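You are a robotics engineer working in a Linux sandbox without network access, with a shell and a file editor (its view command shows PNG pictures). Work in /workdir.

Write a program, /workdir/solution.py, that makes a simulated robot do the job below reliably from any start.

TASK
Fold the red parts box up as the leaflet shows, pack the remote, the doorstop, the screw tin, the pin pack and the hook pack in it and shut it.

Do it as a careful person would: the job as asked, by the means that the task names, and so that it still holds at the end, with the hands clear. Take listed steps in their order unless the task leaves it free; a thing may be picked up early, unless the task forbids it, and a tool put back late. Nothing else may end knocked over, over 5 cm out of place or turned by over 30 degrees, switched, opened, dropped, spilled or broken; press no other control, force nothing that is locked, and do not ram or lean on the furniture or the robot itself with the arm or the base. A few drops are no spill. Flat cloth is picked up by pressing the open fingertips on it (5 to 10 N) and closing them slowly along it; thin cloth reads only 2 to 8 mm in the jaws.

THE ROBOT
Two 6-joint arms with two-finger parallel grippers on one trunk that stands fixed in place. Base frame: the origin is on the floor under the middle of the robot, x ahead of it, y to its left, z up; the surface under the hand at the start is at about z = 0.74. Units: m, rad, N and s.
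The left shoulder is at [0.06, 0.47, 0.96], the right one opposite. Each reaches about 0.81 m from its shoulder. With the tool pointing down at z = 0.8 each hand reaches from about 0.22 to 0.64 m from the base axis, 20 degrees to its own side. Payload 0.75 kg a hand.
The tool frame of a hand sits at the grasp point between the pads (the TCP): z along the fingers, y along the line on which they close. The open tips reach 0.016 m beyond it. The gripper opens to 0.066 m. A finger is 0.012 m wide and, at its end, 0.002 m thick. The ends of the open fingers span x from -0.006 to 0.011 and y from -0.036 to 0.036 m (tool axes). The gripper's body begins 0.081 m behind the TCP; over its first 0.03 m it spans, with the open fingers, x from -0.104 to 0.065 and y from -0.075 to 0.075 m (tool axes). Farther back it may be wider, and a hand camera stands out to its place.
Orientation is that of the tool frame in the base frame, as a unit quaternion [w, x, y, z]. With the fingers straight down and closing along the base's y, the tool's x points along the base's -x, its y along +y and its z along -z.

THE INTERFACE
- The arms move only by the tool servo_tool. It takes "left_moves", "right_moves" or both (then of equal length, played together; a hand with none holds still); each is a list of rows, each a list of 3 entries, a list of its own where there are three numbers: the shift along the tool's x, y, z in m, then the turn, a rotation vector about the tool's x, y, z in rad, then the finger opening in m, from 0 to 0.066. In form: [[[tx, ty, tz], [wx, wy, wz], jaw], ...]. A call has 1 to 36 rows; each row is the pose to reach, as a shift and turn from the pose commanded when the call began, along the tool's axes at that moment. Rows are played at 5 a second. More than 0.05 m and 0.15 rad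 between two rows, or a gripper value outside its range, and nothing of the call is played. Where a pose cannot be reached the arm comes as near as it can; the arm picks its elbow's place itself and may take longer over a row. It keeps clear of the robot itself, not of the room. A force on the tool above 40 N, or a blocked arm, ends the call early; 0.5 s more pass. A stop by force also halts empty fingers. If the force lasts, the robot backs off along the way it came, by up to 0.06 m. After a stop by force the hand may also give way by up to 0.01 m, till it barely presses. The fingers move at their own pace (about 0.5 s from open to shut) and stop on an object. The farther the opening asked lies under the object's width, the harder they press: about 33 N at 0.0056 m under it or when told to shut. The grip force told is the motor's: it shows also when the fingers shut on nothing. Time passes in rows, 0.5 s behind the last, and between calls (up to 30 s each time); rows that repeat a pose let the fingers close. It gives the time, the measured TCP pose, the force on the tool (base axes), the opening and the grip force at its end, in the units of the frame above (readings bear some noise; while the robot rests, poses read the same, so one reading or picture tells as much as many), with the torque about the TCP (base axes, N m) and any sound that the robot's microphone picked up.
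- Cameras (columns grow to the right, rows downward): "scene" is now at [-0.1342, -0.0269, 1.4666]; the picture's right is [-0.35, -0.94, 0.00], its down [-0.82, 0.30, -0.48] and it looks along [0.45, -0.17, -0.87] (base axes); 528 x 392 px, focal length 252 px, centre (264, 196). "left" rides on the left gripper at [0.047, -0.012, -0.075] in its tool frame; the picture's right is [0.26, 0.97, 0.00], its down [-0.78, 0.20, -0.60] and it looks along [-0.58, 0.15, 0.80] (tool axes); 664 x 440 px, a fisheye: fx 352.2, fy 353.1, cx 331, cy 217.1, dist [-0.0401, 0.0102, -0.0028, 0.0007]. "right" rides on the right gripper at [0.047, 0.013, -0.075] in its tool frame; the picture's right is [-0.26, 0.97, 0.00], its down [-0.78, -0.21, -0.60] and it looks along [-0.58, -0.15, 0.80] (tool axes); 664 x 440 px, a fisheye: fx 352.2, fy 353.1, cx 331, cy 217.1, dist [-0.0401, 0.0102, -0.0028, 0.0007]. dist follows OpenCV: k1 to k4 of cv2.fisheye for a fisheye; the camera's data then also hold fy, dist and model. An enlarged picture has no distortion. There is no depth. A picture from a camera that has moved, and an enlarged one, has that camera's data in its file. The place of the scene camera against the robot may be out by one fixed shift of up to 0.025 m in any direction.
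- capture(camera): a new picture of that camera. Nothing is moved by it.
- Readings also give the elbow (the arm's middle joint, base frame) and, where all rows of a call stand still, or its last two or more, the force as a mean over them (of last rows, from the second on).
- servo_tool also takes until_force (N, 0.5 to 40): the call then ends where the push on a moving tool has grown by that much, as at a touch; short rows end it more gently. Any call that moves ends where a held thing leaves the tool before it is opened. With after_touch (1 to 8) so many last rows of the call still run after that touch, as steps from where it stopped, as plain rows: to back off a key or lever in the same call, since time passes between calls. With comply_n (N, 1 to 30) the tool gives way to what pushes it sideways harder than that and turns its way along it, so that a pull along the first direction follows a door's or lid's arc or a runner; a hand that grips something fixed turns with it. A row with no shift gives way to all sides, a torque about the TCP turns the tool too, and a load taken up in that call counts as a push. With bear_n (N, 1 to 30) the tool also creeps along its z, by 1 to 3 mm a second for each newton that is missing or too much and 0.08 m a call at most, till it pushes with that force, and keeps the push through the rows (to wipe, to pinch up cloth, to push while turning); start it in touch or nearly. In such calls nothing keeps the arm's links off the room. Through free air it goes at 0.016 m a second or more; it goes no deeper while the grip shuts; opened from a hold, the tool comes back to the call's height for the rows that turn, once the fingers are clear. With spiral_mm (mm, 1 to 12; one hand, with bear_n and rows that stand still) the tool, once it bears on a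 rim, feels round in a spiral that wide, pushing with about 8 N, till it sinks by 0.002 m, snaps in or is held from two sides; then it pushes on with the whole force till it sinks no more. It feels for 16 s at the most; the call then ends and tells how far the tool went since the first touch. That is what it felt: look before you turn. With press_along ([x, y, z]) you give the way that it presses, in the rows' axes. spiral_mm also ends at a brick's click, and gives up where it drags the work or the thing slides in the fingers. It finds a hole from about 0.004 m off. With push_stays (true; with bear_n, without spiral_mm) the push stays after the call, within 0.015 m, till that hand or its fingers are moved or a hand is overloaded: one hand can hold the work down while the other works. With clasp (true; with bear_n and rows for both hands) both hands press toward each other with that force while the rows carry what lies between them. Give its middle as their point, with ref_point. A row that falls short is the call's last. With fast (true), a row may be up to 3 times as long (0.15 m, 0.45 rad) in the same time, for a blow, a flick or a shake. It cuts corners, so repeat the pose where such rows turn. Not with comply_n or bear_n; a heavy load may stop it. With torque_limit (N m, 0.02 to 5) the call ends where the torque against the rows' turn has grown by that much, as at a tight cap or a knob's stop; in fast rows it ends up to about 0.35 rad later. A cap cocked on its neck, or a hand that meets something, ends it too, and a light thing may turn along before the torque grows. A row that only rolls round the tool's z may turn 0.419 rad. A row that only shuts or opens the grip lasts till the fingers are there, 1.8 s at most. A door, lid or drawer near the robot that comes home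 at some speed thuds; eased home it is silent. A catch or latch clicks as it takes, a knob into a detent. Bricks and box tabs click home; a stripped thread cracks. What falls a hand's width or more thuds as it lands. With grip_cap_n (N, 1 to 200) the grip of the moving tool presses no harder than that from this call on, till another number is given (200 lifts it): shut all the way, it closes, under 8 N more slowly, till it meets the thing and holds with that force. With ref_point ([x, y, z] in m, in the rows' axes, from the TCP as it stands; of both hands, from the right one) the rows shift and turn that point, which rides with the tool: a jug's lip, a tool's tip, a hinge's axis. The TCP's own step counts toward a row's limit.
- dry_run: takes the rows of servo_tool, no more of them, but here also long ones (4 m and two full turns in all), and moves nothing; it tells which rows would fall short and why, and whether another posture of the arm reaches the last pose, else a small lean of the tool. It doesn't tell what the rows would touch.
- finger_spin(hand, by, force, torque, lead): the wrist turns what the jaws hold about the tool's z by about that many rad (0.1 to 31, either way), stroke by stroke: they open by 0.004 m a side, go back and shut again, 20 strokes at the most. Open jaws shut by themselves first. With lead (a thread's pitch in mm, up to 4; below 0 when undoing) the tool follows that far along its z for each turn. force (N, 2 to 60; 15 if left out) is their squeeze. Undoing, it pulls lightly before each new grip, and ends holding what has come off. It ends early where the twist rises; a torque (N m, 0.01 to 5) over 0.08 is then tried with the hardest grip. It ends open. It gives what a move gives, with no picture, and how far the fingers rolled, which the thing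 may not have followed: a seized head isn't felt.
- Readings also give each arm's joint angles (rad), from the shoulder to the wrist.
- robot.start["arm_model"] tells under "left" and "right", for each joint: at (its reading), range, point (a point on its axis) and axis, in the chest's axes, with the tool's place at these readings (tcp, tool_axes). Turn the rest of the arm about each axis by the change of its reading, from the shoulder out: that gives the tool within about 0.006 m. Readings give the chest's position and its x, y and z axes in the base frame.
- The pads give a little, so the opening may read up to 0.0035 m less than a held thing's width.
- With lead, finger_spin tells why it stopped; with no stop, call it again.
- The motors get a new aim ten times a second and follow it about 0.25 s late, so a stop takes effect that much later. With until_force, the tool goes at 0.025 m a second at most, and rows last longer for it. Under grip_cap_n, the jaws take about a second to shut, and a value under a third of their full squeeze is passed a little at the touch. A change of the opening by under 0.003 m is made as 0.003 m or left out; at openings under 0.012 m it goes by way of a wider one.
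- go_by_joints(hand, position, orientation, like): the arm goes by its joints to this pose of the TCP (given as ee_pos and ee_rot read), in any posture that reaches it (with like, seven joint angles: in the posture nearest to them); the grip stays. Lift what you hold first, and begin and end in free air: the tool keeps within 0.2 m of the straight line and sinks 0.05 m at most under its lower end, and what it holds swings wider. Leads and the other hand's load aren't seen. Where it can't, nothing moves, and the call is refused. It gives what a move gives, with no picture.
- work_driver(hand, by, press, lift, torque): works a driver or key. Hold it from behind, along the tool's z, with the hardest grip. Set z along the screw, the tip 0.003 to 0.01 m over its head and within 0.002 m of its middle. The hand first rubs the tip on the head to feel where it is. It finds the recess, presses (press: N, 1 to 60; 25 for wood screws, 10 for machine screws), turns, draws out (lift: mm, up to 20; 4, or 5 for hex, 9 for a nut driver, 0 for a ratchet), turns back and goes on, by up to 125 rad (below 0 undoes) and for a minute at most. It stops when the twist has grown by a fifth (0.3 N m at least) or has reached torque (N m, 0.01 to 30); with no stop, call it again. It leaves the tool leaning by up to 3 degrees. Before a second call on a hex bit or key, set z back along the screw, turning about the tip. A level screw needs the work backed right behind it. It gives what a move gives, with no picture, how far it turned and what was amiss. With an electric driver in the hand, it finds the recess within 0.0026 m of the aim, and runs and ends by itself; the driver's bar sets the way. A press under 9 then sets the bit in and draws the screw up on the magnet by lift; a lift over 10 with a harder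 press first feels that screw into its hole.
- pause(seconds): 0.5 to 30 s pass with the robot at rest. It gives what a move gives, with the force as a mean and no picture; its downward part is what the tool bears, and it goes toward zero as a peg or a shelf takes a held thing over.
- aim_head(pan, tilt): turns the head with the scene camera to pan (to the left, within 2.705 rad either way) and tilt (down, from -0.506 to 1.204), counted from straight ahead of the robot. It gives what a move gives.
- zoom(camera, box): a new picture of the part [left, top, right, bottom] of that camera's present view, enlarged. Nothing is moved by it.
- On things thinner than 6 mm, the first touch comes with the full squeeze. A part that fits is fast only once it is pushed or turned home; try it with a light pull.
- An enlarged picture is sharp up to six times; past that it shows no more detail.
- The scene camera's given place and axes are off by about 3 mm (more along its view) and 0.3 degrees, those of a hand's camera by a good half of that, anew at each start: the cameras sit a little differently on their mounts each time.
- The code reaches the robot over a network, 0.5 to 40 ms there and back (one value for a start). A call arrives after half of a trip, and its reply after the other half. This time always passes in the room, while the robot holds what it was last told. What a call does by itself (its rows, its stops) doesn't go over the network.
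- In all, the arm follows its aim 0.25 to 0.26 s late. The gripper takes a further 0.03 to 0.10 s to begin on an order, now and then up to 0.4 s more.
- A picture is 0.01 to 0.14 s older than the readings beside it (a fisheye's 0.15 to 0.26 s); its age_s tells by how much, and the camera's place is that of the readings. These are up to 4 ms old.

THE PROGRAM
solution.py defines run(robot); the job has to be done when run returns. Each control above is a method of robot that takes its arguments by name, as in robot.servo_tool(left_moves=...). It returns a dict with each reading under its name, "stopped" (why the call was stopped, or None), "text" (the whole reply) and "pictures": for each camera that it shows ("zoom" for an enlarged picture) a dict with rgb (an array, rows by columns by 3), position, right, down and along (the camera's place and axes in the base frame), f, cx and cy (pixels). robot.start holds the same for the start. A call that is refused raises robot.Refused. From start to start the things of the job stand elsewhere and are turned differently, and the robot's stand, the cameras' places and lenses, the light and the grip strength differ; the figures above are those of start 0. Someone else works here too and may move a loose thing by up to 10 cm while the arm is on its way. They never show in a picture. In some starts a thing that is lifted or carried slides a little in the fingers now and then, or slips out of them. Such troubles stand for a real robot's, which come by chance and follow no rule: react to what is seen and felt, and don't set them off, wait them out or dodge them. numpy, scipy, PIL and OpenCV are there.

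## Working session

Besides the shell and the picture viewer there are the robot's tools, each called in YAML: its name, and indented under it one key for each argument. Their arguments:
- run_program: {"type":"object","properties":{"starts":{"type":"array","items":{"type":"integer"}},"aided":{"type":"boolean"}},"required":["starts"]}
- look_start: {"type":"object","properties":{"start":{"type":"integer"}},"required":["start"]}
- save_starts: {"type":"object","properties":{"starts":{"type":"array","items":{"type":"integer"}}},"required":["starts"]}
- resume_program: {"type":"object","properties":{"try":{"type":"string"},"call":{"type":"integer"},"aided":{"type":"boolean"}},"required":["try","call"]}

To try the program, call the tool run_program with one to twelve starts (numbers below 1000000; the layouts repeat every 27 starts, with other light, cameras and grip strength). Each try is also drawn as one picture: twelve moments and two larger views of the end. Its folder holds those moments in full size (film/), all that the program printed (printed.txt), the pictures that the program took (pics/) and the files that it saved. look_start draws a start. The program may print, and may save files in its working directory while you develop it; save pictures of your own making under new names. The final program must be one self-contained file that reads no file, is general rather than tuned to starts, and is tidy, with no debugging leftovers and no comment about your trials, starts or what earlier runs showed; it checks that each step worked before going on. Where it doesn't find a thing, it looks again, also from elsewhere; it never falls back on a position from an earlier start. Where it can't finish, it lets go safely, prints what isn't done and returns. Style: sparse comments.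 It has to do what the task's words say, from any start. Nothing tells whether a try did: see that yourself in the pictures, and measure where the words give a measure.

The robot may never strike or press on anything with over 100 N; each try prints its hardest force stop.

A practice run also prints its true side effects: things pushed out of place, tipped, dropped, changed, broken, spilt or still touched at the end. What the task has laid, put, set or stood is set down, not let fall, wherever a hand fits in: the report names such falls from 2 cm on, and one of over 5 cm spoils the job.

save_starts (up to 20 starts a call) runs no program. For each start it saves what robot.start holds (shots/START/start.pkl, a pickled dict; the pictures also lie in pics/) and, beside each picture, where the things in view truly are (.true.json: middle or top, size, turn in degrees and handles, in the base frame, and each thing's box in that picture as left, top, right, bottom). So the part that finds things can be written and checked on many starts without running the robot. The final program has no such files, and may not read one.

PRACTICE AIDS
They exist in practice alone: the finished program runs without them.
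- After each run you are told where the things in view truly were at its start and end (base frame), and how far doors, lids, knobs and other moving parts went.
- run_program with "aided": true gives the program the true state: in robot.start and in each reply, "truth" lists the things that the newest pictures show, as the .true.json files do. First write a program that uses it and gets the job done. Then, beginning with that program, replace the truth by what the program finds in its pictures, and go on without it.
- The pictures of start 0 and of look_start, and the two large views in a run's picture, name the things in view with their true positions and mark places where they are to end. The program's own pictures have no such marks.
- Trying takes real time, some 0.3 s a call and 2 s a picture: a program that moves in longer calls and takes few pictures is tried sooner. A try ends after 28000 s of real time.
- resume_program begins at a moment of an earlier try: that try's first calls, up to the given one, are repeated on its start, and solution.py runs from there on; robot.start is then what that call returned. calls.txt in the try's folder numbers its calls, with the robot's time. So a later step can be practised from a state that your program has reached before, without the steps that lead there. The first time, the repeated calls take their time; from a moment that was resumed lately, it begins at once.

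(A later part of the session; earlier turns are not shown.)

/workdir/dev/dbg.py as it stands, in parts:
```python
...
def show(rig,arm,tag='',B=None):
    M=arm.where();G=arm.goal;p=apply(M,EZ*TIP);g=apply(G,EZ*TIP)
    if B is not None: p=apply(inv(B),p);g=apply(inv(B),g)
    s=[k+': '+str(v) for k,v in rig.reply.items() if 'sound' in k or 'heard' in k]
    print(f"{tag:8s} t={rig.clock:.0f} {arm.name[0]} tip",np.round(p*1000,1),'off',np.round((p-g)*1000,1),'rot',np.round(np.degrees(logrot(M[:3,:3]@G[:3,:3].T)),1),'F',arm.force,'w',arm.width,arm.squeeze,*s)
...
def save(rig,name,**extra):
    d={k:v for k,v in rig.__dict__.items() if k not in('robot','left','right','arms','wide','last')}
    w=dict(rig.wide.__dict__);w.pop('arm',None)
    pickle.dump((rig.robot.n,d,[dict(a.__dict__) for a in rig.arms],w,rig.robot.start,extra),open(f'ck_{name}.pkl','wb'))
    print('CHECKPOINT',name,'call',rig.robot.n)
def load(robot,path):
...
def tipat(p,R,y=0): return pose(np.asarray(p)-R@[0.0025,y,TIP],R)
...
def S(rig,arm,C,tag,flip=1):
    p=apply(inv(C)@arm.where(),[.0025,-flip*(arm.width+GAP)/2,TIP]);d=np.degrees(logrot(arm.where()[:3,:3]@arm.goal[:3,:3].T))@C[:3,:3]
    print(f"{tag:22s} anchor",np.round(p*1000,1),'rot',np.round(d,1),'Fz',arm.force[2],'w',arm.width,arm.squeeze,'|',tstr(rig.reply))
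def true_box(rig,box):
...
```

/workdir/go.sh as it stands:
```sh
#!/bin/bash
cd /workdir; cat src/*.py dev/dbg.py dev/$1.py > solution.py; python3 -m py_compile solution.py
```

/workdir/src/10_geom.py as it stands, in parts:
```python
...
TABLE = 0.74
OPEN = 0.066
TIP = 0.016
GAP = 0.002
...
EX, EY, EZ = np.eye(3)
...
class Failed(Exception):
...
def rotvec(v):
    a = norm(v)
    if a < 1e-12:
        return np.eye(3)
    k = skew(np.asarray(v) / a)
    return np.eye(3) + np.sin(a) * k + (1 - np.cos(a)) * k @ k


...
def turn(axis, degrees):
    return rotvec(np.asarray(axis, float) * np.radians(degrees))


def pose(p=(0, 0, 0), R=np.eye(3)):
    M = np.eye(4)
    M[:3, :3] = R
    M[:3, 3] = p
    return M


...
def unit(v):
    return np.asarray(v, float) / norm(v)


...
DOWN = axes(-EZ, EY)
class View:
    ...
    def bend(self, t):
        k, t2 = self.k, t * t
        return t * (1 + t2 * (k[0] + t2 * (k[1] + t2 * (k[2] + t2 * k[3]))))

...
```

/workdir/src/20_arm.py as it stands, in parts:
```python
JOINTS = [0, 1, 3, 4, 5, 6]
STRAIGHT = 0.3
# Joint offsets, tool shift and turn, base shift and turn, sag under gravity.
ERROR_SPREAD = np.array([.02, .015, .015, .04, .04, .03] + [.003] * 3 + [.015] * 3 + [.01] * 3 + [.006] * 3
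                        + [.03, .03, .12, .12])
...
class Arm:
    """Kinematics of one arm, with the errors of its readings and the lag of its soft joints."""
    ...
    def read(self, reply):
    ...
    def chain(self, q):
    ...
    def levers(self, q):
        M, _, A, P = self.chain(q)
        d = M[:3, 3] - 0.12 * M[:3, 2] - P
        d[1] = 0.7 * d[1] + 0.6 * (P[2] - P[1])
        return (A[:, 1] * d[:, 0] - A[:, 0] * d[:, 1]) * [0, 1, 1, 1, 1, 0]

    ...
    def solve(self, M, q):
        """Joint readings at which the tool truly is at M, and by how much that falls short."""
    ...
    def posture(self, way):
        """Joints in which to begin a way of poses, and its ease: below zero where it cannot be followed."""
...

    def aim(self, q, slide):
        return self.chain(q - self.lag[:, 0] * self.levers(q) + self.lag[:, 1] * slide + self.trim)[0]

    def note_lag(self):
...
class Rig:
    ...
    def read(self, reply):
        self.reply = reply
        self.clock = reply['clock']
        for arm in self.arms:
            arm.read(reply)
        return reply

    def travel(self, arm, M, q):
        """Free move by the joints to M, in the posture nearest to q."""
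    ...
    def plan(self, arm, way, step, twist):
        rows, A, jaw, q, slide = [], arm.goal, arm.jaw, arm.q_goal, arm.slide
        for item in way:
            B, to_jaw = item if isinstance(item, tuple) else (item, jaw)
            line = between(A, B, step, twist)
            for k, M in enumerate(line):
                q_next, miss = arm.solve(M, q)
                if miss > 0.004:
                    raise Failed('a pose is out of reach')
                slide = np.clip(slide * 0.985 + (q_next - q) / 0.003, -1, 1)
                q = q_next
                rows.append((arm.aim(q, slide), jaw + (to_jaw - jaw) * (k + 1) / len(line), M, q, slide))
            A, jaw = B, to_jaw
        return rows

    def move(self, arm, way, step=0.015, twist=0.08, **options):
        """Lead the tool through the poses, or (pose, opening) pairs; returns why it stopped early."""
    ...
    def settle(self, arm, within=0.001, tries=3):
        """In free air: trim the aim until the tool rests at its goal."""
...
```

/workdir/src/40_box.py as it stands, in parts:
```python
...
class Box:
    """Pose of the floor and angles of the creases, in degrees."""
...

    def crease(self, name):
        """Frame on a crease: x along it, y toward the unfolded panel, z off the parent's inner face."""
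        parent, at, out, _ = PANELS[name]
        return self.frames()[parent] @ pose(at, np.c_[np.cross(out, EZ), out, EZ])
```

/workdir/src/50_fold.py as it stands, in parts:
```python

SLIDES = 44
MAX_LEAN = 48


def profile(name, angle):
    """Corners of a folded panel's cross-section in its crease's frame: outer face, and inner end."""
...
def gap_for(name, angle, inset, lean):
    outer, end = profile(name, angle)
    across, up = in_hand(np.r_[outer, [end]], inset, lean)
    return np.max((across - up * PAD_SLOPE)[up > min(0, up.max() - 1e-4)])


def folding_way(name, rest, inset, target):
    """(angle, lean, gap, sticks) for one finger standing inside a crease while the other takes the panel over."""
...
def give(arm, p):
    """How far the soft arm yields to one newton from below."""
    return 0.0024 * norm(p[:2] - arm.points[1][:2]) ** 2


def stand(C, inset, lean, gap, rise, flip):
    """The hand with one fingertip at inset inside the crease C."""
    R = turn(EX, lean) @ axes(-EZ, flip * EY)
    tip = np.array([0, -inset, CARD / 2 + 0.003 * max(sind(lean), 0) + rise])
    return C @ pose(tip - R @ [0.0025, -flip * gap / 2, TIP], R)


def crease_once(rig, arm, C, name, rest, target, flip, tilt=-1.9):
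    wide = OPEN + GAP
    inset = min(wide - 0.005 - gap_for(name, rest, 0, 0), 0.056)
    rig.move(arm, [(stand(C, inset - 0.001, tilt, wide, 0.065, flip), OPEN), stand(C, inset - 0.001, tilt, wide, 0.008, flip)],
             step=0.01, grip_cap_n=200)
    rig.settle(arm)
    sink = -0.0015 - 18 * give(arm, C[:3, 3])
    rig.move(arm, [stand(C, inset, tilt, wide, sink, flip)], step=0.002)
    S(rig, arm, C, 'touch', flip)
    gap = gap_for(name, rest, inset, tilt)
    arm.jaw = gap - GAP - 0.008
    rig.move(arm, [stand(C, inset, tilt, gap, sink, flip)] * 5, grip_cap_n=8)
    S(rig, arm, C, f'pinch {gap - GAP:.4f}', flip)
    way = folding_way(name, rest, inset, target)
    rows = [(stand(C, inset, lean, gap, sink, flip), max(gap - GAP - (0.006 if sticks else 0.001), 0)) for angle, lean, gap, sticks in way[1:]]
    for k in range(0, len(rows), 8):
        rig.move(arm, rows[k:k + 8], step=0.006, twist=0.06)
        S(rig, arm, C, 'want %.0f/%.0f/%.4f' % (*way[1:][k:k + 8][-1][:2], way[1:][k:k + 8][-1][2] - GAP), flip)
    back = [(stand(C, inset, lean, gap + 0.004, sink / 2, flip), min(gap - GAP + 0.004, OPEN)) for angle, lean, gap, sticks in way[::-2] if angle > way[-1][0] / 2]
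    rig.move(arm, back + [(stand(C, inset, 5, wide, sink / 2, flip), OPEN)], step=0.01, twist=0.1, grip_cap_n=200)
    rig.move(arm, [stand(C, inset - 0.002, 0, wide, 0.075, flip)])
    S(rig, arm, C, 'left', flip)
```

```bash
cd /workdir && python3 - <<'E'
s=open('src/50_fold.py').read()
i=s.index('def crease_once')
s=s[:i]+'''def easiest(arm, options):
    """Of (choice, way of poses) pairs, the choice that the arm follows best, with its first joints."""
    ease, q, choice = max(((*arm.posture(way)[::-1], choice) for choice, way in options), key=lambda o: o[0])
    if ease < 0:
        raise Failed('a place is out of reach')
    return choice, q


def find_tilt(rig, arm, C, at):
    """Roll the pressing hand till the outer fingertip just misses the table, felt by the torque."""
    def on_table():
        return arm.torque @ C[:3, 0] > 0.1
    tilt = -1
    while not on_table() and tilt > -5.5:
        tilt -= 0.5
        rig.move(arm, [at(tilt)])
    while on_table() and tilt < 2:
        tilt += 0.4
        rig.move(arm, [at(tilt)])
    return tilt


def pry(rig, arm, box, name, target):
    """One finger stands inside the crease while the other takes the panel's edge up and over."""
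    rest = box.bend(name)
    inset = min(WIDE - 0.006 - gap_for(name, rest, 0, 0), 0.056)
    way = folding_way(name, rest, inset, target)
    places = [(box.crease(name) @ pose([x, 0, 0]), flip) for x in (0, -0.03, 0.03) for flip in (1, -1)]
    (C, flip), q = easiest(arm, [((C, flip), [stand(C, inset, 0, WIDE, HOVER, flip)]
                                  + [stand(C, inset, lean, gap, 0, flip) for _, lean, gap, _ in way[::4] + way[-1:]])
                                 for C, flip in places[:2]])
    rig.travel(arm, stand(C, inset, 0, WIDE, HOVER, flip), q)
    height = profile(name, rest)[0][:, 1].max()
    rig.move(arm, [(stand(C, inset, -1, WIDE, height + 0.008, flip), OPEN)], step=0.02, grip_cap_n=200)
    rig.settle(arm)
    sink = -PRESS * give(arm, C[:3, 3])
    rig.move(arm, [stand(C, inset, -1, WIDE, 0.002, flip)], step=0.01) if height > 0.01 else None
    rig.move(arm, [stand(C, inset, -1, WIDE, sink, flip)], step=0.002)
    S(rig, arm, C, 'touch', flip)
    tilt = find_tilt(rig, arm, C, lambda t: stand(C, inset, t, WIDE, sink, flip)) if rest < 4 else -1
    S(rig, arm, C, f'tilt {tilt:.1f}', flip)
    gap = gap_for(name, rest, inset, tilt)
    arm.jaw = gap - GAP - (0.009 if way[0][3] else 0)
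    rig.move(arm, [stand(C, inset, tilt, gap, sink, flip)] * 4, grip_cap_n=8)
    S(rig, arm, C, f'pinch {gap - GAP:.4f}', flip)
    rows = [(stand(C, inset, lean, gap, sink, flip), max(gap - GAP - (0.009 if sticks else 0.001), 0))
            for angle, lean, gap, sticks in way[1:]]
    for k in range(0, len(rows), 9):
        rig.move(arm, rows[k:k + 9], step=0.006, twist=0.06)
        S(rig, arm, C, 'want %.0f/%.0f/%.4f' % (*way[1:][k:k + 9][-1][:2], way[1:][k:k + 9][-1][2] - GAP), flip)
    back = [(stand(C, inset, lean, gap + 0.004, sink / 2, flip), min(gap - GAP + 0.004, OPEN))
            for angle, lean, gap, sticks in way[::-2] if angle > way[-1][0] / 2]
    rig.move(arm, back + [(stand(C, inset, 5, WIDE, sink / 2, flip), OPEN)], step=0.01, twist=0.1, grip_cap_n=200)
    rig.move(arm, [stand(C, inset - 0.002, 0, WIDE, HOVER, flip)], step=0.025)
    S(rig, arm, C, 'left', flip)
'''
s=s.replace("MAX_LEAN = 48\n","MAX_LEAN = 50\nWIDE = OPEN + GAP\nHOVER = 0.12\nPRESS = 27\n").replace("SLIDES = 44","SLIDES = 40")
open('src/50_fold.py','w').write(s)
s=open('src/40_box.py').read()
s=s.replace("""    def crease(self, name):""","""    def bend(self, name):
        return self.angle[name] + (self.angle['inner'] if name == 'top' else 0)

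    def crease(self, name):""")
open('src/40_box.py','w').write(s)
E
cat > dev/e10.py <<'E'
def run(robot):
    rig,e=load(robot,'/workdir/runs/022_start4/ck_cal.pkl');L,R=rig.arms;box=Box(e['B']);arm=R
    for name in('near','far'):
        for k in range(5):
            true_box(rig,box)
            if box.angle[name]>82: break
            pry(rig,arm,box,name,146)
        save(rig,name,B=box.B)
E
./go.sh e10
```

```text
(no output)
```

resume_program:
  try: "022_start4"
  call: 32
  aided: true

```text
start 4: the program crashed; ended at 148 s after 82 calls; force stops 1, the hardest at 40 N; side effects: parts box is still touched; picture: runs/023_start4/film.png
truly, at the start (base frame, m): red parts box middle [0.404, -0.175, 0.741], turned 174.0 degrees; remote middle [0.368, 0.081, 0.749], turned 91.0 degrees; red parts box inside top [0.404, -0.177, 0.743], turned 174.0 degrees; doorstop middle [0.33, 0.168, 0.751], turned -145.0 degrees; screw tin middle [0.478, 0.163, 0.75], turned -118.0 degrees; pin pack middle [0.584, 0.048, 0.75], turned 72.0 degrees; hook pack middle [0.697, 0.181, 0.75], turned 92.0 degrees; red parts box right side middle [0.277, -0.162, 0.741], turned to 0.0 degrees (shut 90.0, open 0.0); red parts box right front ear middle [0.289, -0.045, 0.741], turned to -0.0 degrees (shut 90.0, open 0.0); red parts box front wall middle [0.416, -0.057, 0.741], turned to -0.0 degrees (shut 90.0, open 0.0); red parts box right back ear middle [0.265, -0.279, 0.741], turned to 0.0 degrees (shut 90.0, open 0.0); red parts box back wall middle [0.393, -0.293, 0.741], turned to -0.0 degrees (shut 90.0, open 0.0); red parts box wall top middle [0.419, -0.027, 0.741], turned to -0.0 degrees (shut 90.0, open 0.0); red parts box inner wall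 middle [0.422, 0.002, 0.741], turned to -0.0 degrees (shut 90.0, open 0.0); red parts box left side middle [0.532, -0.188, 0.741], turned to 0.0 degrees (shut 90.0, open 0.0); red parts box left front ear middle [0.544, -0.071, 0.741], turned to -0.0 degrees (shut 90.0, open 0.0)
truly, at the end (base frame, m): red parts box middle [0.466, -0.172, 0.741], turned 167.0 degrees; remote middle [0.368, 0.081, 0.749], turned 91.0 degrees; red parts box inside top [0.466, -0.174, 0.743], turned 167.0 degrees; doorstop middle [0.33, 0.168, 0.751], turned -145.0 degrees; screw tin middle [0.478, 0.163, 0.75], turned -118.0 degrees; pin pack middle [0.584, 0.048, 0.75], turned 72.0 degrees; hook pack middle [0.697, 0.181, 0.75], turned 92.0 degrees; red parts box left side middle [0.591, -0.2, 0.742], turned to 0.0 degrees (shut 90.0, open 0.0); red parts box left front ear middle [0.617, -0.086, 0.742], turned to 0.0 degrees (shut 90.0, open 0.0); red parts box left back ear middle [0.565, -0.315, 0.742], turned to 0.0 degrees (shut 90.0, open 0.0); red parts box front wall middle [0.492, -0.057, 0.742], turned to 0.0 degrees (shut 90.0, open 0.0); red parts box back wall middle [0.44, -0.288, 0.742], turned to 0.0 degrees (shut 90.0, open 0.0); box leaflet middle [0.779, -0.227, 0.873], turned -81.0 degrees; red parts box wall top middle [0.498, -0.028, 0.742], turned to -0.0 degrees (shut 90.0, open 0.0); red parts box inner wall middle [0.505, 0.001, 0.742], turned to 0.0 degrees (shut 90.0, open 0.0); red parts box left lid wing middle [0.529, -0.427, 0.742], turned to 0.0 degrees (shut 90.0, open 0.0)
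truly, parts that move: red parts box right side turns from 90 (shut) to 0 (open) degrees: 0 at the start, 0 to 68.7 on the way, 32.4 at the end; red parts box right front ear turns from 90 (shut) to 0 (open) degrees: -0 at the start, -0 to 0.1 on the way, 0.1 at the end; red parts box front wall turns from 90 (shut) to 0 (open) degrees: -0 at the start, -0 to -0 on the way, 0 at the end; red parts box right back ear turns from 90 (shut) to 0 (open) degrees: 0 at the start, 0 to 0.9 on the way, 0.9 at the end; red parts box back wall turns from 90 (shut) to 0 (open) degrees: -0 at the start, -0 to 1.3 on the way, 0 at the end; red parts box wall top turns from 90 (shut) to 0 (open) degrees: -0 at the start, -0 to -0 on the way, -0 at the end; red parts box inner wall turns from 90 (shut) to 0 (open) degrees: -0 at the start, -0 to -0 on the way, 0 at the end; red parts box left side turns from 90 (shut) to 0 (open) degrees: 0 at the start, 0 to 0 on the way, 0 at the end
07 0.0 | [0.445, -0.178, 0.741] -12/0 near=15 nbe=1 nw=1
want 102/43/0.0342     anchor [  5.8 -21.7   2.5] rot [-0.8 -1.5 -0.1] Fz 3.8 w 0.0319 0.1 | [0.445, -0.178, 0.741] -12/0 near=15 nbe=1 nw=1
want 138/50/0.0084     anchor [  5.6 -21.8   2.4] rot [-0.8 -1.2 -0.1] Fz 7.3 w 0.0109 0.0 | [0.445, -0.178, 0.741] -12/0 near=15 nbe=1 nw=1
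want 146/50/0.0061     anchor [  5.6 -22.4   2.4] rot [-1.  -1.5 -0.1] Fz 3.3 w 0.0042 0.1 | [0.445, -0.178, 0.741] -12/0 near=15 nbe=1 nw=1
left                   anchor [  2.7 -18.  130.2] rot [-1.  -1.3 -0.5] Fz -6.8 w 0.0638 0.1 | [0.447, -0.178, 0.742] -12/0 near=15 nbe=1 nw=1
touch                  anchor [  0.6 -11.    1.2] rot [-0.6 -0.4 -0.6] Fz 26.1 w 0.065 0.1 | [0.449, -0.177, 0.741] -12/0 near=15 nbe=1 nw=1
tilt -1.0              anchor [  0.6 -11.    1.2] rot [-0.6 -0.4 -0.6] Fz 26.1 w 0.065 0.1 | [0.449, -0.177, 0.741] -12/0 near=15 nbe=1 nw=1
pinch 0.0597           anchor [  4.6 -13.4   1.4] rot [-0.7 -0.8 -0.8] Fz 20.8 w 0.0594 7.6 | [0.453, -0.174, 0.741] -13/0 near=16 nbe=1 nw=1
want 51/26/0.0546      anchor [  5.8 -10.3   1.8] rot [-0.2 -0.7 -0. ] Fz 14.3 w 0.0532 4.9 | [0.453, -0.174, 0.741] -13/0 near=48 nbe=1 nw=1
want 78/50/0.0486      anchor [ 5.8 -5.6  2.4] rot [ 0.3 -0.7  0.7] Fz 12.6 w 0.0465 6.0 | [0.455, -0.174, 0.741] -13/0 near=69 nbe=1 nw=1
left                   anchor [  0.3  -8.6 122.4] rot [-0.2 -0.1 -0. ] Fz -5.6 w 0.0644 0.0 | [0.457, -0.176, 0.742] -13/0 near=32 nbe=1 nw=1
CHECKPOINT near call 104
touch                  anchor [-5.8 -1.8  1.8] rot [1.2 1.6 0.4] Fz 22.0 w 0.0655 3.1 | [0.466, -0.172, 0.741] -13/0 
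Traceback (most recent call last):
  File "solution.py", line 813, in run
    pry(rig,arm,box,name,146)
    ~~~^^^^^^^^^^^^^^^^^^^^^^
  File "solution.py", line 694, in pry
    tilt = find_tilt(rig, arm, C, lambda t: stand(C, inset, t, WIDE, sink, flip)) if rest < 4 else -1
           ~~~~~~~~~^^^^^^^^^^^^^^^^^^^^^^^^^^^^^^^^^^^^^^^^^^^^^^^^^^^^^^^^^^^^^
  File "solution.py", line 670, in find_tilt
    rig.move(arm, [at(tilt)])
    ~~~~~~~~^^^^^^^^^^^^^^^^^
  File "solution.py", line 366, in move
    rows = self.plan(arm, way, step, twist)
  File "solution.py", line 357, in plan
    raise Failed('a pose is out of reach')
<run_path>.Failed: a pose is out of reach
```

```bash
cd /workdir && head -34 runs/023_start4/printed.txt | cut -c1-170
```

```text
touch                  anchor [-1.2 -7.2  1.3] rot [-0.2 -0.2 -0.9] Fz 29.3 w 0.065 0.1 | [0.405, -0.175, 0.741] -6/0 
tilt -1.7              anchor [  4.2 -10.2   1.5] rot [-0.5 -1.  -0.2] Fz 17.3 w 0.0655 0.1 | [0.408, -0.172, 0.741] -6/0 
pinch 0.0598           anchor [  4.5 -10.1   1.3] rot [-0.5 -0.9 -0.3] Fz 21.8 w 0.0619 7.2 | [0.408, -0.172, 0.741] -6/0 
want 36/28/0.0567      anchor [ 4.6 -9.7  2.2] rot [-1.  -1.3 -0.1] Fz 8.9 w 0.0473 0.1 | [0.408, -0.171, 0.741] -6/0 near=3
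want 59/48/0.0528      anchor [ 3.5 -8.2  2.7] rot [-0.7 -0.8 -0.2] Fz 7.9 w 0.0437 0.1 | [0.406, -0.172, 0.741] -6/0 near=3
left                   anchor [  0.3  -5.4 123.3] rot [-0.1 -0.1  0.1] Fz -6.3 w 0.0644 0.0 | [0.407, -0.172, 0.742] -6/0 near=3
touch                  anchor [ 4.2 -9.7  1.3] rot [-0.3 -1.  -0.6] Fz 26.4 w 0.0644 0.1 | [0.408, -0.172, 0.741] -6/0 near=3
tilt -1.7              anchor [  6.4 -10.1   1.5] rot [-0.5 -1.2 -0.1] Fz 19.8 w 0.0641 0.1 | [0.409, -0.171, 0.741] -6/0 near=3
pinch 0.0603           anchor [  6.9 -10.4   1.5] rot [-0.5 -1.2 -0.2] Fz 23.0 w 0.0638 6.6 | [0.409, -0.171, 0.741] -6/0 near=3
want 39/28/0.0571      anchor [ 7.7 -9.5  2.2] rot [-0.3 -1.1 -0.3] Fz 16.0 w 0.0594 4.5 | [0.409, -0.17, 0.741] -6/0 near=38
want 63/48/0.0531      anchor [ 6.7 -4.   2.8] rot [-0.3 -1.1  0.3] Fz 8.5 w 0.0445 0.1 | [0.413, -0.172, 0.741] -7/0 near=16
left                   anchor [  1.6  -8.  122.9] rot [-0.  -0.2 -0.2] Fz -6.2 w 0.0661 0.0 | [0.416, -0.173, 0.742] -7/0 near=16
touch                  anchor [  0.  -11.6   1.1] rot [-0.3 -0.4 -0.5] Fz 29.1 w 0.065 0.1 | [0.417, -0.172, 0.741] -7/0 near=16
tilt -1.0              anchor [  0.  -11.6   1.1] rot [-0.3 -0.4 -0.5] Fz 29.1 w 0.065 0.1 | [0.417, -0.172, 0.741] -7/0 near=16
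pinch 0.0597           anchor [  4.5 -14.6   1.3] rot [-0.5 -0.8 -0.8] Fz 23.2 w 0.0616 7.7 | [0.421, -0.168, 0.741] -8/0 near=17
want 52/26/0.0544      anchor [  5.6 -12.8   1.6] rot [-0.3 -0.8 -0.3] Fz 15.3 w 0.0557 4.5 | [0.421, -0.168, 0.741] -7/0 near=50
want 79/49/0.0481      anchor [ 6.1 -6.2  2.2] rot [ 0.2 -0.8  0.8] Fz 13.3 w 0.0473 6.2 | [0.424, -0.169, 0.741] -8/0 near=67
left                   anchor [  0.1 -10.9 122.1] rot [ 0.   0.  -0.3] Fz -6.0 w 0.0661 0.1 | [0.427, -0.171, 0.742] -8/0 near=30
touch                  anchor [  2.3 -17.1   2.7] rot [-0.2 -0.4  0.6] Fz 30.1 w 0.0661 0.1 | [0.43, -0.174, 0.749] -8/4 near=4 back=1 nw=1
tilt -1.0              anchor [  2.3 -17.1   2.7] rot [-0.2 -0.4  0.6] Fz 30.1 w 0.0661 0.1 | [0.43, -0.174, 0.749] -8/4 near=4 back=1 nw=1
STOP 85 servo_tool stopped in row 4 (right hand): the force on the tool passed its limit at 40 N (the readings are from after the stop); the commanded pose is now the mea
pinch 0.0595           anchor [  5.5 -11.2   2.4] rot [0. 0. 0.] Fz 3.1 w 0.0599 1.5 | [0.431, -0.173, 0.747] -8/3 near=3 nbe=1 back=1 nw=1
want 66/25/0.0515      anchor [  7.5 -20.2   2.2] rot [-1.  -1.6 -0.1] Fz 4.1 w 0.0507 0.0 | [0.445, -0.178, 0.741] -12/0 near=15 nbe=1 nw=1
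want 102/43/0.0342     anchor [  5.8 -21.7   2.5] rot [-0.8 -1.5 -0.1] Fz 3.8 w 0.0319 0.1 | [0.445, -0.178, 0.741] -12/0 near=15 nbe=1 nw=1
want 138/50/0.0084     anchor [  5.6 -21.8   2.4] rot [-0.8 -1.2 -0.1] Fz 7.3 w 0.0109 0.0 | [0.445, -0.178, 0.741] -12/0 near=15 nbe=1 nw=1
want 146/50/0.0061     anchor [  5.6 -22.4   2.4] rot [-1.  -1.5 -0.1] Fz 3.3 w 0.0042 0.1 | [0.445, -0.178, 0.741] -12/0 near=15 nbe=1 nw=1
left                   anchor [  2.7 -18.  130.2] rot [-1.  -1.3 -0.5] Fz -6.8 w 0.0638 0.1 | [0.447, -0.178, 0.742] -12/0 near=15 nbe=1 nw=1
touch                  anchor [  0.6 -11.    1.2] rot [-0.6 -0.4 -0.6] Fz 26.1 w 0.065 0.1 | [0.449, -0.177, 0.741] -12/0 near=15 nbe=1 nw=1
tilt -1.0              anchor [  0.6 -11.    1.2] rot [-0.6 -0.4 -0.6] Fz 26.1 w 0.065 0.1 | [0.449, -0.177, 0.741] -12/0 near=15 nbe=1 nw=1
pinch 0.0597           anchor [  4.6 -13.4   1.4] rot [-0.7 -0.8 -0.8] Fz 20.8 w 0.0594 7.6 | [0.453, -0.174, 0.741] -13/0 near=16 nbe=1 nw=1
want 51/26/0.0546      anchor [  5.8 -10.3   1.8] rot [-0.2 -0.7 -0. ] Fz 14.3 w 0.0532 4.9 | [0.453, -0.174, 0.741] -13/0 near=48 nbe=1 nw=1
want 78/50/0.0486      anchor [ 5.8 -5.6  2.4] rot [ 0.3 -0.7  0.7] Fz 12.6 w 0.0465 6.0 | [0.455, -0.174, 0.741] -13/0 near=69 nbe=1 nw=1
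left                   anchor [  0.3  -8.6 122.4] rot [-0.2 -0.1 -0. ] Fz -5.6 w 0.0644 0.0 | [0.457, -0.176, 0.742] -13/0 near=32 nbe=1 nw=1
CHECKPOINT near call 104
```

View /workdir/runs/023_start4/film.png

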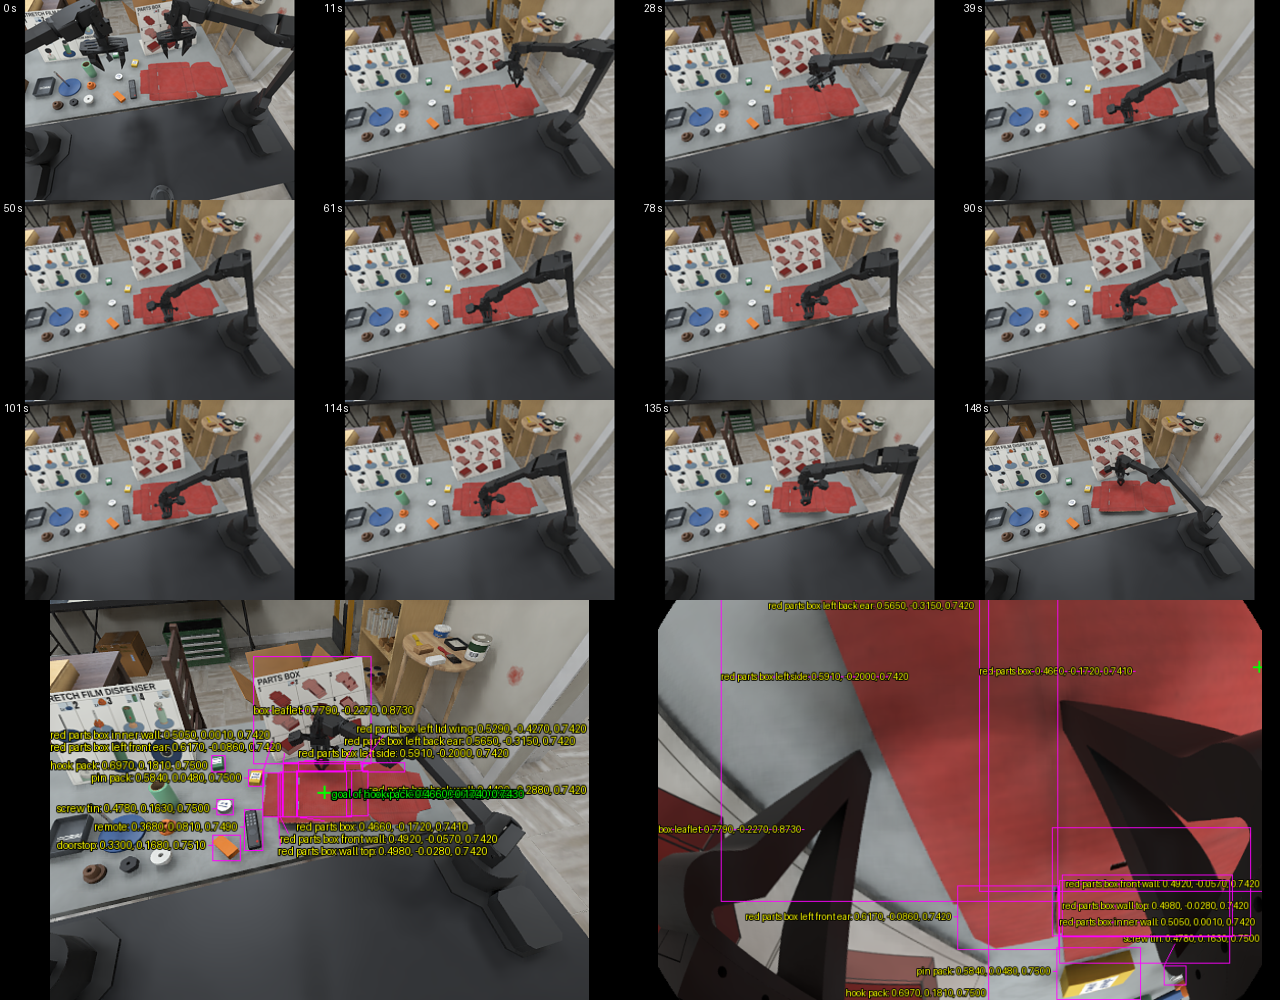

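```bash
cd /workdir && cat > dev/e11.py <<'E'
def run(robot):
    rig,e=load(robot,'/workdir/runs/022_start4/ck_cal.pkl');L,R=rig.arms;box=Box(e['B']);arm=R;log=[]
    rng=np.random.default_rng(0)
    def rec(tag): log.append((tag,arm.command.copy(),arm.reading.copy(),arm.q.copy(),arm.force.copy(),arm.torque.copy()))
    for p,Rm in(([.30,-.66,TABLE],DOWN),([.40,-.60,TABLE],turn(EX,-35)@DOWN),([.58,-.55,TABLE],DOWN),([.34,-.6,TABLE],turn(EY,30)@turn(EZ,90)@DOWN)):
        p=np.array(p);p[1]=max(p[1],-.6)
        M=tipat(p+[0,0,.1],Rm);q,_=arm.posture([M]);rig.travel(arm,M,q);rec('free')
        rig.move(arm,[(tipat(p+[0,0,.01],Rm),0)]);rec('free')
        rig.move(arm,[tipat(p+[0,0,.02],Rm)]);rec('free')
        rad=unit(np.r_[p[:2]-[.06,-.47],0]);tan=np.cross(EZ,rad);g=give(arm,p)
        for k in range(14):
            d=rng.uniform(10,30)*g
            stop=rig.move(arm,[tipat(p-d*EZ-rad*d*rng.uniform(.3,1.3)+tan*rng.uniform(-.008,.008),rotvec(rng.normal(0,.02,3))@Rm)],step=.003)
            if not stop: rec('press')
        rig.move(arm,[tipat(p+[0,0,.1],Rm)]);rec('free')
    pickle.dump(log,open('log.pkl','wb'))
E
./go.sh e11
```

```text
(no output)
```

resume_program:
  try: "022_start4"
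  call: 32
  aided: true

```text
start 4: the program ran to its end; ended at 128 s after 72 calls; force stops 0; side effects: none; picture: runs/024_start4/film.png
truly, at the start (base frame, m): red parts box middle [0.404, -0.175, 0.741], turned 174.0 degrees; remote middle [0.368, 0.081, 0.749], turned 91.0 degrees; red parts box inside top [0.404, -0.177, 0.743], turned 174.0 degrees; doorstop middle [0.33, 0.168, 0.751], turned -145.0 degrees; screw tin middle [0.478, 0.163, 0.75], turned -118.0 degrees; pin pack middle [0.584, 0.048, 0.75], turned 72.0 degrees; hook pack middle [0.697, 0.181, 0.75], turned 92.0 degrees; red parts box right side middle [0.277, -0.162, 0.741], turned to 0.0 degrees (shut 90.0, open 0.0); red parts box right front ear middle [0.289, -0.045, 0.741], turned to -0.0 degrees (shut 90.0, open 0.0); red parts box front wall middle [0.416, -0.057, 0.741], turned to -0.0 degrees (shut 90.0, open 0.0); red parts box right back ear middle [0.265, -0.279, 0.741], turned to 0.0 degrees (shut 90.0, open 0.0); red parts box back wall middle [0.393, -0.293, 0.741], turned to -0.0 degrees (shut 90.0, open 0.0); red parts box wall top middle [0.419, -0.027, 0.741], turned to -0.0 degrees (shut 90.0, open 0.0); red parts box inner wall middle [0.422, 0.002, 0.741], turned to -0.0 degrees (shut 90.0, open 0.0); red parts box left side middle [0.532, -0.188, 0.741], turned to 0.0 degrees (shut 90.0, open 0.0); red parts box left front ear middle [0.544, -0.071, 0.741], turned to -0.0 degrees (shut 90.0, open 0.0)
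truly, at the end (base frame, m): red parts box middle [0.404, -0.175, 0.741], turned 174.0 degrees; remote middle [0.368, 0.081, 0.749], turned 91.0 degrees; red parts box inside top [0.404, -0.177, 0.743], turned 174.0 degrees; doorstop middle [0.33, 0.168, 0.751], turned -145.0 degrees; screw tin middle [0.478, 0.163, 0.75], turned -118.0 degrees; pin pack middle [0.584, 0.048, 0.75], turned 72.0 degrees; hook pack middle [0.697, 0.181, 0.75], turned 92.0 degrees; red parts box lid flap middle [0.37, -0.513, 0.741], turned to 0.0 degrees (shut 90.0, open 0.0); red parts box lid middle [0.381, -0.405, 0.741], turned to 0.0 degrees (shut 90.0, open 0.0); red parts box right lid wing middle [0.264, -0.397, 0.741], turned to 0.0 degrees (shut 90.0, open 0.0); red parts box left lid wing middle [0.498, -0.42, 0.741], turned to 0.0 degrees (shut 90.0, open 0.0); red parts box back wall middle [0.393, -0.293, 0.741], turned to -0.0 degrees (shut 90.0, open 0.0); tension knob middle [0.33, 0.43, 0.752], turned 90.0 degrees; red parts box right back ear middle [0.265, -0.279, 0.741], turned to 0.0 degrees (shut 90.0, open 0.0); top hub middle [0.33, 0.34, 0.756], turned 90.0 degrees; red parts box left back ear middle [0.52, -0.305, 0.741], turned to 0.0 degrees (shut 90.0, open 0.0)
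truly, parts that move: red parts box right side turns from 90 (shut) to 0 (open) degrees: 0 at the start, 0 to 0 on the way, 0 at the end; red parts box right front ear turns from 90 (shut) to 0 (open) degrees: -0 at the start, -0 to -0 on the way, -0 at the end; red parts box front wall turns from 90 (shut) to 0 (open) degrees: -0 at the start, -0 to -0 on the way, -0 at the end; red parts box right back ear turns from 90 (shut) to 0 (open) degrees: 0 at the start, 0 to 0 on the way, 0 at the end; red parts box back wall turns from 90 (shut) to 0 (open) degrees: -0 at the start, -0 to -0 on the way, -0 at the end; red parts box wall top turns from 90 (shut) to 0 (open) degrees: -0 at the start, -0 to -0 on the way, -0 at the end; red parts box inner wall turns from 90 (shut) to 0 (open) degrees: -0 at the start, -0 to -0 on the way, -0 at the end; red parts box left side turns from 90 (shut) to 0 (open) degrees: 0 at the start, 0 to 0 on the way, 0 at the end
```

```bash
cd /workdir && cat > /tmp/k.py <<'E'
import glob,pickle
for f in sorted(glob.glob('/workdir/src/*.py')): exec(open(f).read())
np.set_printoptions(precision=2,suppress=True,linewidth=200)
st=pickle.load(open(f'/workdir/shots/4/start.pkl','rb'));a=Arm('right',st)
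log=pickle.load(open('/workdir/runs/024_start4/log.pkl','rb'))
D=[];T=[];L=[]
for tag,cmd,rd,q,F,Tq in log:
    qc,_=a.solve(cmd,q);qr,_=a.solve(rd,q);J=a.chain(q)[1]
    D.append(qc-qr);T.append(-J.T@np.r_[F,Tq]);L.append(a.levers(q))
    print(tag,D[-1]*1000,T[-1],F)
D,T,L=map(np.array,(D,T,L))
for j in range(6):
    A=np.c_[T[:,j],L[:,j]];x=np.linalg.lstsq(A,D[:,j],rcond=None)[0];print(j,'k',1/x[0],'sag',x[1],'res mrad',(A@x-D[:,j]).std()*1000,'of',D[:,j].std()*1000)
E
python3 /tmp/k.py
```

```text
free [ -0.47 -18.86   0.64  -1.29  -3.86   5.02] [-0.1   0.01  2.83  0.03  1.5   0.04] [ 8.  -4.  -2.3]
free [ 0.05  1.35  0.6  -3.88 -5.62  3.68] [-0.19  1.35  1.61  0.04  0.32  0.08] [ 2.7 -1.   3.8]
free [  0.19 -22.43  -7.46   0.55   4.35  -0.26] [ 0.18 -1.47 -0.23 -0.05  0.46 -0.08] [ 0.9 -0.9 -7. ]
press [-1.91 -1.75  3.41  3.92 -5.77 -1.13] [-0.07  1.46  1.4   0.06  0.25  0.06] [ 2.  -1.1  4.4]
press [  6.27 -20.52   1.39 -16.39  -1.8   18.42] [ 0.07 -0.76  1.96 -0.09  0.94 -0.08] [ 5.8 -3.  -6.6]
press [ 4.91 -3.31 -6.77 -9.07 -3.93 14.9 ] [-0.07 -0.35 -1.85  0.08 -0.69  0.07] [-4.3  2.2  1.4]
press [ -5.35  -7.91  -8.26   9.83  -2.97 -13.78] [-0.26 -1.14 -2.34  0.04 -0.8   0.06] [-4.1  3.2 -1.1]
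press [  6.9  -21.93   5.02 -11.04  -6.74  16.51] [ 0.14 -0.47  2.65 -0.06  1.26 -0.08] [ 7.  -3.7 -6.7]
press [  2.43  -0.68 -13.52  -5.19   5.14  11.59] [-0.11 -0.09 -2.08  0.12 -0.86  0.1 ] [-5.   2.9  3. ]
press [  0.75 -19.82   1.57   8.17  -3.42  -9.1 ] [ 0.11 -1.02  1.44  0.05  0.77  0.02] [ 4.6 -2.9 -6.8]
press [  4.53  -0.08 -13.21  -6.26   5.16   6.66] [ 0.17 -0.44 -2.7  -0.07 -1.13 -0.08] [-6.3  3.   2.7]
press [  5.57 -24.7    5.08  -5.48  -6.08   9.16] [ 0.29 -0.27  2.55  0.03  1.19 -0.04] [ 6.2 -4.2 -5.6]
press [-4.14 -2.52 -2.68  4.52  0.05 -1.23] [-0.45  1.26  0.87 -0.02 -0.01  0.08] [1.6 0.6 4.6]
press [  5.42  -3.94 -10.4   -9.23   5.21   6.82] [ 0.36 -0.6  -2.9   0.03 -1.2  -0.05] [-6.9  2.6  2.4]
press [  4.02 -22.69   2.42  -7.26  -0.91   8.37] [-0.06 -0.31  2.98 -0.08  1.43 -0.08] [ 7.8 -3.6 -6.7]
press [  1.04   0.11 -17.14  -8.19  11.29  17.92] [-0.03 -0.33 -2.33  0.05 -0.98  0.04] [-5.4  2.8  2.5]
press [-1.77 -2.79  3.72  8.92 -6.47 -5.48] [-0.2   1.72  1.6  -0.01  0.21  0.06] [ 2.6 -0.8  5.3]
free [  3.27 -22.27 -13.71   0.21   3.82  -4.4 ] [ 0.14 -1.71 -1.05 -0.05  0.4  -0.07] [ 0.6 -0.6 -7.4]
free [  0.38  -3.17 -13.3   -7.05   3.13   0.92] [ 1.11 -0.23 -2.88 -0.63 -1.37 -0.04] [-8.9 -0.4  1.6]
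free [  0.1   -1.91 -14.35  -2.32   0.67   0.94] [ 0.69  0.26 -2.09 -0.47 -1.41 -0.07] [-6.1  0.6  4.7]
free [ -0.6  -25.23  -3.32   7.33  10.44  -8.94] [-0.96 -0.88  2.22  0.4   1.82  0.04] [ 7.4 -0.2 -7. ]
press [ 2.86 -5.02  4.34 -9.34 -7.39  2.71] [ 0.05  1.47  1.    0.25 -0.41 -0.08] [ 1.4 -0.1  3.8]
press [ -8.33 -28.75   5.37  -3.32  -7.6    0.48] [-1.   -0.97  2.    0.32  1.33  0.02] [ 6.8  0.7 -7. ]
press [ 5.28 -5.69 -8.78 -5.71  7.02  7.03] [ 0.84  0.28 -2.24 -0.5  -1.03 -0.04] [-6.9 -0.4  4.7]
press [-3.05 -3.14 -7.98  2.04  6.78 -0.58] [ 0.53  0.14 -1.68 -0.26 -0.73  0.07] [-5.1 -0.3  3.3]
press [ -4.24 -28.96   4.63  -3.87  -6.33   2.02] [-1.03 -0.96  2.57  0.32  1.56 -0.07] [ 8.6  0.7 -7.7]
press [ 1.73 -4.2  -7.89 -2.22  2.07  2.61] [ 0.83 -0.18 -2.48 -0.45 -1.05  0.05] [-7.  -0.6  3.6]
press [ -5.08 -30.27  -6.39  -2.39  -4.27  -3.55] [-0.07 -2.71 -1.68 -0.42  0.14  0.07] [-1.5  0.7 -6.5]
press [-5.36 -5.8   2.91  1.38 -4.68 -2.37] [-0.26  1.44  1.42  0.44 -0.09  0.03] [ 2.6 -0.1  2.8]
press [  3.15 -14.61 -10.26   1.08   8.13  -3.34] [ 0.67 -0.93 -1.97 -0.32 -0.5   0.06] [-4.8 -0.8 -0.1]
press [ 0.24 -4.68 -8.14 -7.27  0.52  9.19] [ 0.82  0.14 -2.22 -0.55 -0.99 -0.04] [-6.6 -0.3  4.3]
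press [ -3.08 -26.73   3.51  -0.76  -3.49   3.52] [-1.01 -1.08  2.51  0.49  1.54  0.02] [ 8.4  0.1 -8.2]
press [  2.5  -14.1  -10.35  -9.08   7.38   2.74] [ 0.41 -0.97 -1.66 -0.53 -0.17 -0.09] [-3.9  0.2 -0.9]
press [  2.2   -4.18 -10.69   3.45   1.39   1.47] [ 0.86  0.12 -2.13 -0.2  -1.51  0.08] [-5.9 -0.6  4.5]
press [  1.41 -28.47   8.19 -15.02  -5.1   10.61] [-0.78 -0.76  2.57  0.43  1.36 -0.04] [ 8.3  0.1 -7.1]
free [ -5.19 -23.67 -16.51   5.03   5.85  -3.39] [-0.1  -2.21 -1.47 -0.48  0.5   0.03] [-0.6  0.  -6.7]
free [ -2.28  -3.93 -20.55   4.25   7.98  -5.81] [ 0.11 -1.21 -3.99  0.13 -2.73 -0.02] [-14.4   2.    0.2]
free [-2.15 -7.79  2.22  4.21 -8.65 -4.5 ] [ 0.19  2.69  2.05  0.02  0.44 -0.02] [ 3.2 -0.8  4.3]
free [ -1.29 -42.39  -5.67  -2.18  -3.47  -0.65] [-0.17 -2.59 -0.14  0.03  1.05  0.  ] [ 4.2 -0.3 -6.8]
press [ -5.78  23.14   5.14   5.05 -10.23 -13.39] [-0.08 12.07  6.37 -0.11  0.05 -0.05] [ 2.7 -0.2 23.1]
press [ 6.98 -3.93 14.92  3.47 -0.61  2.04] [0.83 6.49 6.93 0.18 2.7  0.01] [14.1 -3.8  7.3]
press [-11.    23.46 -16.2   -3.58 -27.23 -13.9 ] [-1.28  8.81 -2.76 -0.59 -5.47 -0.14] [-26.1   6.7  28. ]
press [ 4.95  8.51 -8.41 -1.35  3.56  4.13] [ 0.28  4.06 -1.    0.01 -2.19 -0.  ] [-12.1   1.3  12.1]
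press [ 13.38  12.46 -12.95   7.96 -28.54   0.26] [ 0.92  6.8  -1.16  0.49 -3.96  0.04] [-16.4   0.6  20.7]
press [ -4.34  -2.49  14.99 -14.54   2.2   10.85] [-1.22  7.19  7.56 -0.57  2.94 -0.1 ] [16.1  0.1  8.1]
press [ 12.49 -10.62  -2.13   8.35  -5.2   -2.73] [ 0.81  0.97 -0.69  0.41 -0.91  0.08] [-4.6 -1.   3.7]
press [-13.95   6.07 -20.45 -12.27  11.11   5.21] [-1.42  2.24 -2.16 -0.59 -2.48 -0.02] [-13.1   4.7   9. ]
press [11.05 -5.96 20.46  7.01  1.21 -2.36] [ 0.82  5.95  7.45  0.15  3.28 -0.  ] [17.  -4.1  5.1]
press [-4.84 16.51  1.34 -4.01  1.49 -9.54] [-0.33  7.34  1.37 -0.23 -1.57 -0.08] [-8.9  2.1 17.3]
press [ -6.32  -7.76  11.6    6.65 -15.83  -5.04] [-0.03  6.67  4.84  0.07  1.    0.05] [ 6.5 -1.  11. ]
press [ -0.86 -18.    -4.06  -4.32   2.75   4.68] [ 0.2  -0.09 -0.61 -0.07 -0.23 -0.05] [-2.8  0.1  0.3]
press [  3.11  19.78 -10.79   7.62   1.39 -11.54] [-0.27  7.68  0.07  0.05 -2.72  0.03] [-14.3   2.6  20.3]
press [ -5.24   2.83 -13.48  -4.43   0.84   3.98] [ 0.11  1.35 -2.99 -0.05 -2.83  0.  ] [-15.1   2.    8. ]
free [ -2.02 -38.47 -13.03  -0.74  -0.22   3.17] [-0.44 -3.43 -1.2  -0.08  0.71 -0.01] [ 2.4  0.5 -7.4]
free [ -3.23 -26.25   1.31  -2.52   5.02  -7.35] [-0.32 -0.5   2.95 -0.16  2.49 -0.06] [ 9.4 -2.7 -5.7]
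free [-0.9  -4.77 -8.47 -4.97 -4.17  4.11] [ 0.08 -0.48 -3.03 -0.19 -1.98  0.01] [-7.2  2.9  4.1]
free [  0.27 -30.04   1.31  -1.74   5.4   -0.3 ] [-0.31 -0.99  2.14  0.06  2.16  0.04] [ 6.3 -2.  -7.9]
press [ 1.31 -4.02  1.    4.95  1.58 -5.29] [ 0.1   1.2   0.88  0.26 -0.17  0.  ] [ 1.7 -1.1  3.2]
press [  1.65  -3.14 -13.01  -1.01   6.36  -3.98] [ 0.41 -0.44 -2.93 -0.15 -1.58 -0.04] [-8.1  2.1  3.6]
press [ -4.6  -28.48   3.22   2.41  -1.85  -6.81] [-0.4  -0.54  2.98  0.14  2.05  0.  ] [ 8.9 -2.6 -7.2]
press [-2.   -6.53 -9.9   0.93  4.73 -2.22] [-0.14 -0.55 -2.75 -0.15 -1.37  0.03] [-7.2  3.2  2.7]
press [  3.02 -30.24   6.    -3.97  -4.66   2.01] [-0.02 -0.08  3.42  0.09  2.08 -0.04] [ 9.3 -3.6 -6.4]
press [ -2.67  -5.58 -10.75   1.93   6.4    0.19] [-0.18 -0.15 -2.77 -0.11 -1.56  0.08] [-7.3  3.4  4.3]
press [  1.53  -3.19 -14.57  -2.57   7.53  -4.06] [ 0.62 -1.06 -3.6  -0.11 -1.69 -0.05] [-9.6  2.2  2.4]
press [  3.03 -28.5    2.76  -3.4   -3.62  -1.26] [-0.24 -0.36  3.13  0.04  2.06 -0.06] [ 9.1 -2.7 -6.8]
press [ -2.42  -2.91 -12.98   1.67   7.29  -2.57] [ 0.13 -0.6  -3.21 -0.06 -1.64  0.05] [-8.6  2.9  3.3]
press [ -1.   -19.37   5.65  -6.45  -5.76   6.75] [-0.33  0.13  2.02 -0.1   1.09  0.  ] [ 5.9 -1.3 -2.9]
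press [  1.92 -27.64  -0.35  -1.12  -0.37   1.28] [-0.05 -1.11  1.3  -0.1   1.62 -0.06] [ 3.7 -1.2 -7.1]
press [  3.34 -22.47  -3.75   0.37   5.13   8.36] [-0.01 -1.31  0.33  0.08  1.02  0.05] [ 1.3 -0.8 -5.9]
press [ -2.47 -25.78  -5.84  -2.42   3.56  -4.85] [-0.12 -0.94  0.41 -0.22  0.7  -0.07] [ 2.  -0.1 -4.2]
press [ -2.36 -13.95  -9.51   2.34  -3.84  -5.88] [ 0.06 -1.39 -2.4  -0.08 -1.13  0.05] [-4.8  1.8 -0.2]
free [  3.48 -29.93  -9.8    2.42   4.05   0.59] [ 0.27 -1.9  -1.04  0.05  0.65 -0.03] [-1.2 -0.5 -6.4]
0 k 170.76746393770873 sag 0.0 res mrad 3.6290248746022646 of 4.798912342135704
1 k 245.22733073827555 sag -0.03556695136252832 res mrad 9.696165745791513 of 14.238658528016778
2 k 330.4761388600537 sag -0.027173896165150223 res mrad 3.035247014202073 of 8.768719629199248
3 k 144.54053423293917 sag -0.07720027928162226 res mrad 5.659671652631516 of 5.962064147004557
4 k 3171.788978912369 sag -0.044196118574102106 res mrad 7.035997816674036 of 7.217456141668112
5 k -85.93104024895733 sag 0.0 res mrad 6.992714053119389 of 7.019519489948771
```

```bash
cd /workdir && python3 - <<'E'
s=open('src/20_arm.py').read()
s=s.replace("""    def aim(self, q, slide):
        return self.chain(q - self.lag[:, 0] * self.levers(q) + self.lag[:, 1] * slide + self.trim)[0]
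""","""    def aim(self, q, slide, push=None):
        \"\"\"The command that brings the joints to q, while a point of the tool pushes with a force.\"\"\"
        bent = 0
        if push is not None:
            M, J, _, _ = self.chain(q)
            bent = J.T @ np.r_[push[1], np.cross(M[:3, :3] @ push[0], push[1])] / STIFFNESS
        return self.chain(q - self.lag[:, 0] * self.levers(q) + self.lag[:, 1] * slide + self.trim + bent)[0]
""")
s=s.replace("STRAIGHT = 0.3\n","STRAIGHT = 0.3\nSTIFFNESS = np.array([50, 265, 227, 60, 70, 20])\n")
s=s.replace("""        rows, A, jaw, q, slide = [], arm.goal, arm.jaw, arm.q_goal, arm.slide
        for item in way:
            B, to_jaw = item if isinstance(item, tuple) else (item, jaw)
""","""        rows, A, jaw, q, slide = [], arm.goal, arm.jaw, arm.q_goal, arm.slide
        for item in way:
            B, to_jaw, push = (*item, None)[:3] if isinstance(item, tuple) else (item, jaw, None)
""")
s=s.replace("rows.append((arm.aim(q, slide), jaw","rows.append((arm.aim(q, slide, push), jaw")
open('src/20_arm.py','w').write(s)
E
cat > dev/e11.py <<'E'
def run(robot):
    rig,e=load(robot,'/workdir/runs/022_start4/ck_cal.pkl');L,R=rig.arms;box=Box(e['B']);arm=R;log=[]
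    rng=np.random.default_rng(0)
    def rec(tag,F=np.zeros(3)): log.append((tag,arm.command.copy(),arm.reading.copy(),arm.q.copy(),arm.force.copy(),arm.torque.copy(),arm.q_goal.copy(),F));show(rig,arm,tag+str(np.round(F)))
    for p,Rm in(([.58,-.52,TABLE],turn(EX,-35)@turn(EY,-15)@DOWN),([.58,-.52,TABLE],turn(EX,35)@turn(EY,-25)@DOWN),([.40,-.2,TABLE+.003],turn(EY,35)@turn(EZ,90)@DOWN),([.40,-.2,TABLE+.003],turn(EY,-40)@turn(EZ,90)@DOWN),([.40,-.2,TABLE+.003],DOWN)):
        p=np.array(p)+[0,0,.001];pt=np.array([.0025,0,TIP])
        M=tipat(p+[0,0,.1],Rm);q,_=arm.posture([M]);rig.travel(arm,M,q);rec('free')
        rig.move(arm,[(tipat(p+[0,0,.004],Rm),0)]);rec('free')
        for N in(8,16,24,28,20,10,24):
            F=np.array([0,0,-N]);
            stop=rig.move(arm,[(tipat(p,Rm),0,(pt,F*.5+(0 if N==8 else Fl*.5))),(tipat(p,Rm),0,(pt,F))],step=.003);Fl=F
            if not stop: rec('press',F)
        rig.move(arm,[(tipat(p,Rm),0,(pt,F*.5)),tipat(p,Rm),tipat(p+[0,0,.1],Rm)]);rec('free')
    pickle.dump(log,open('log.pkl','wb'))
E
./go.sh e11
```

```text
(no output)
```

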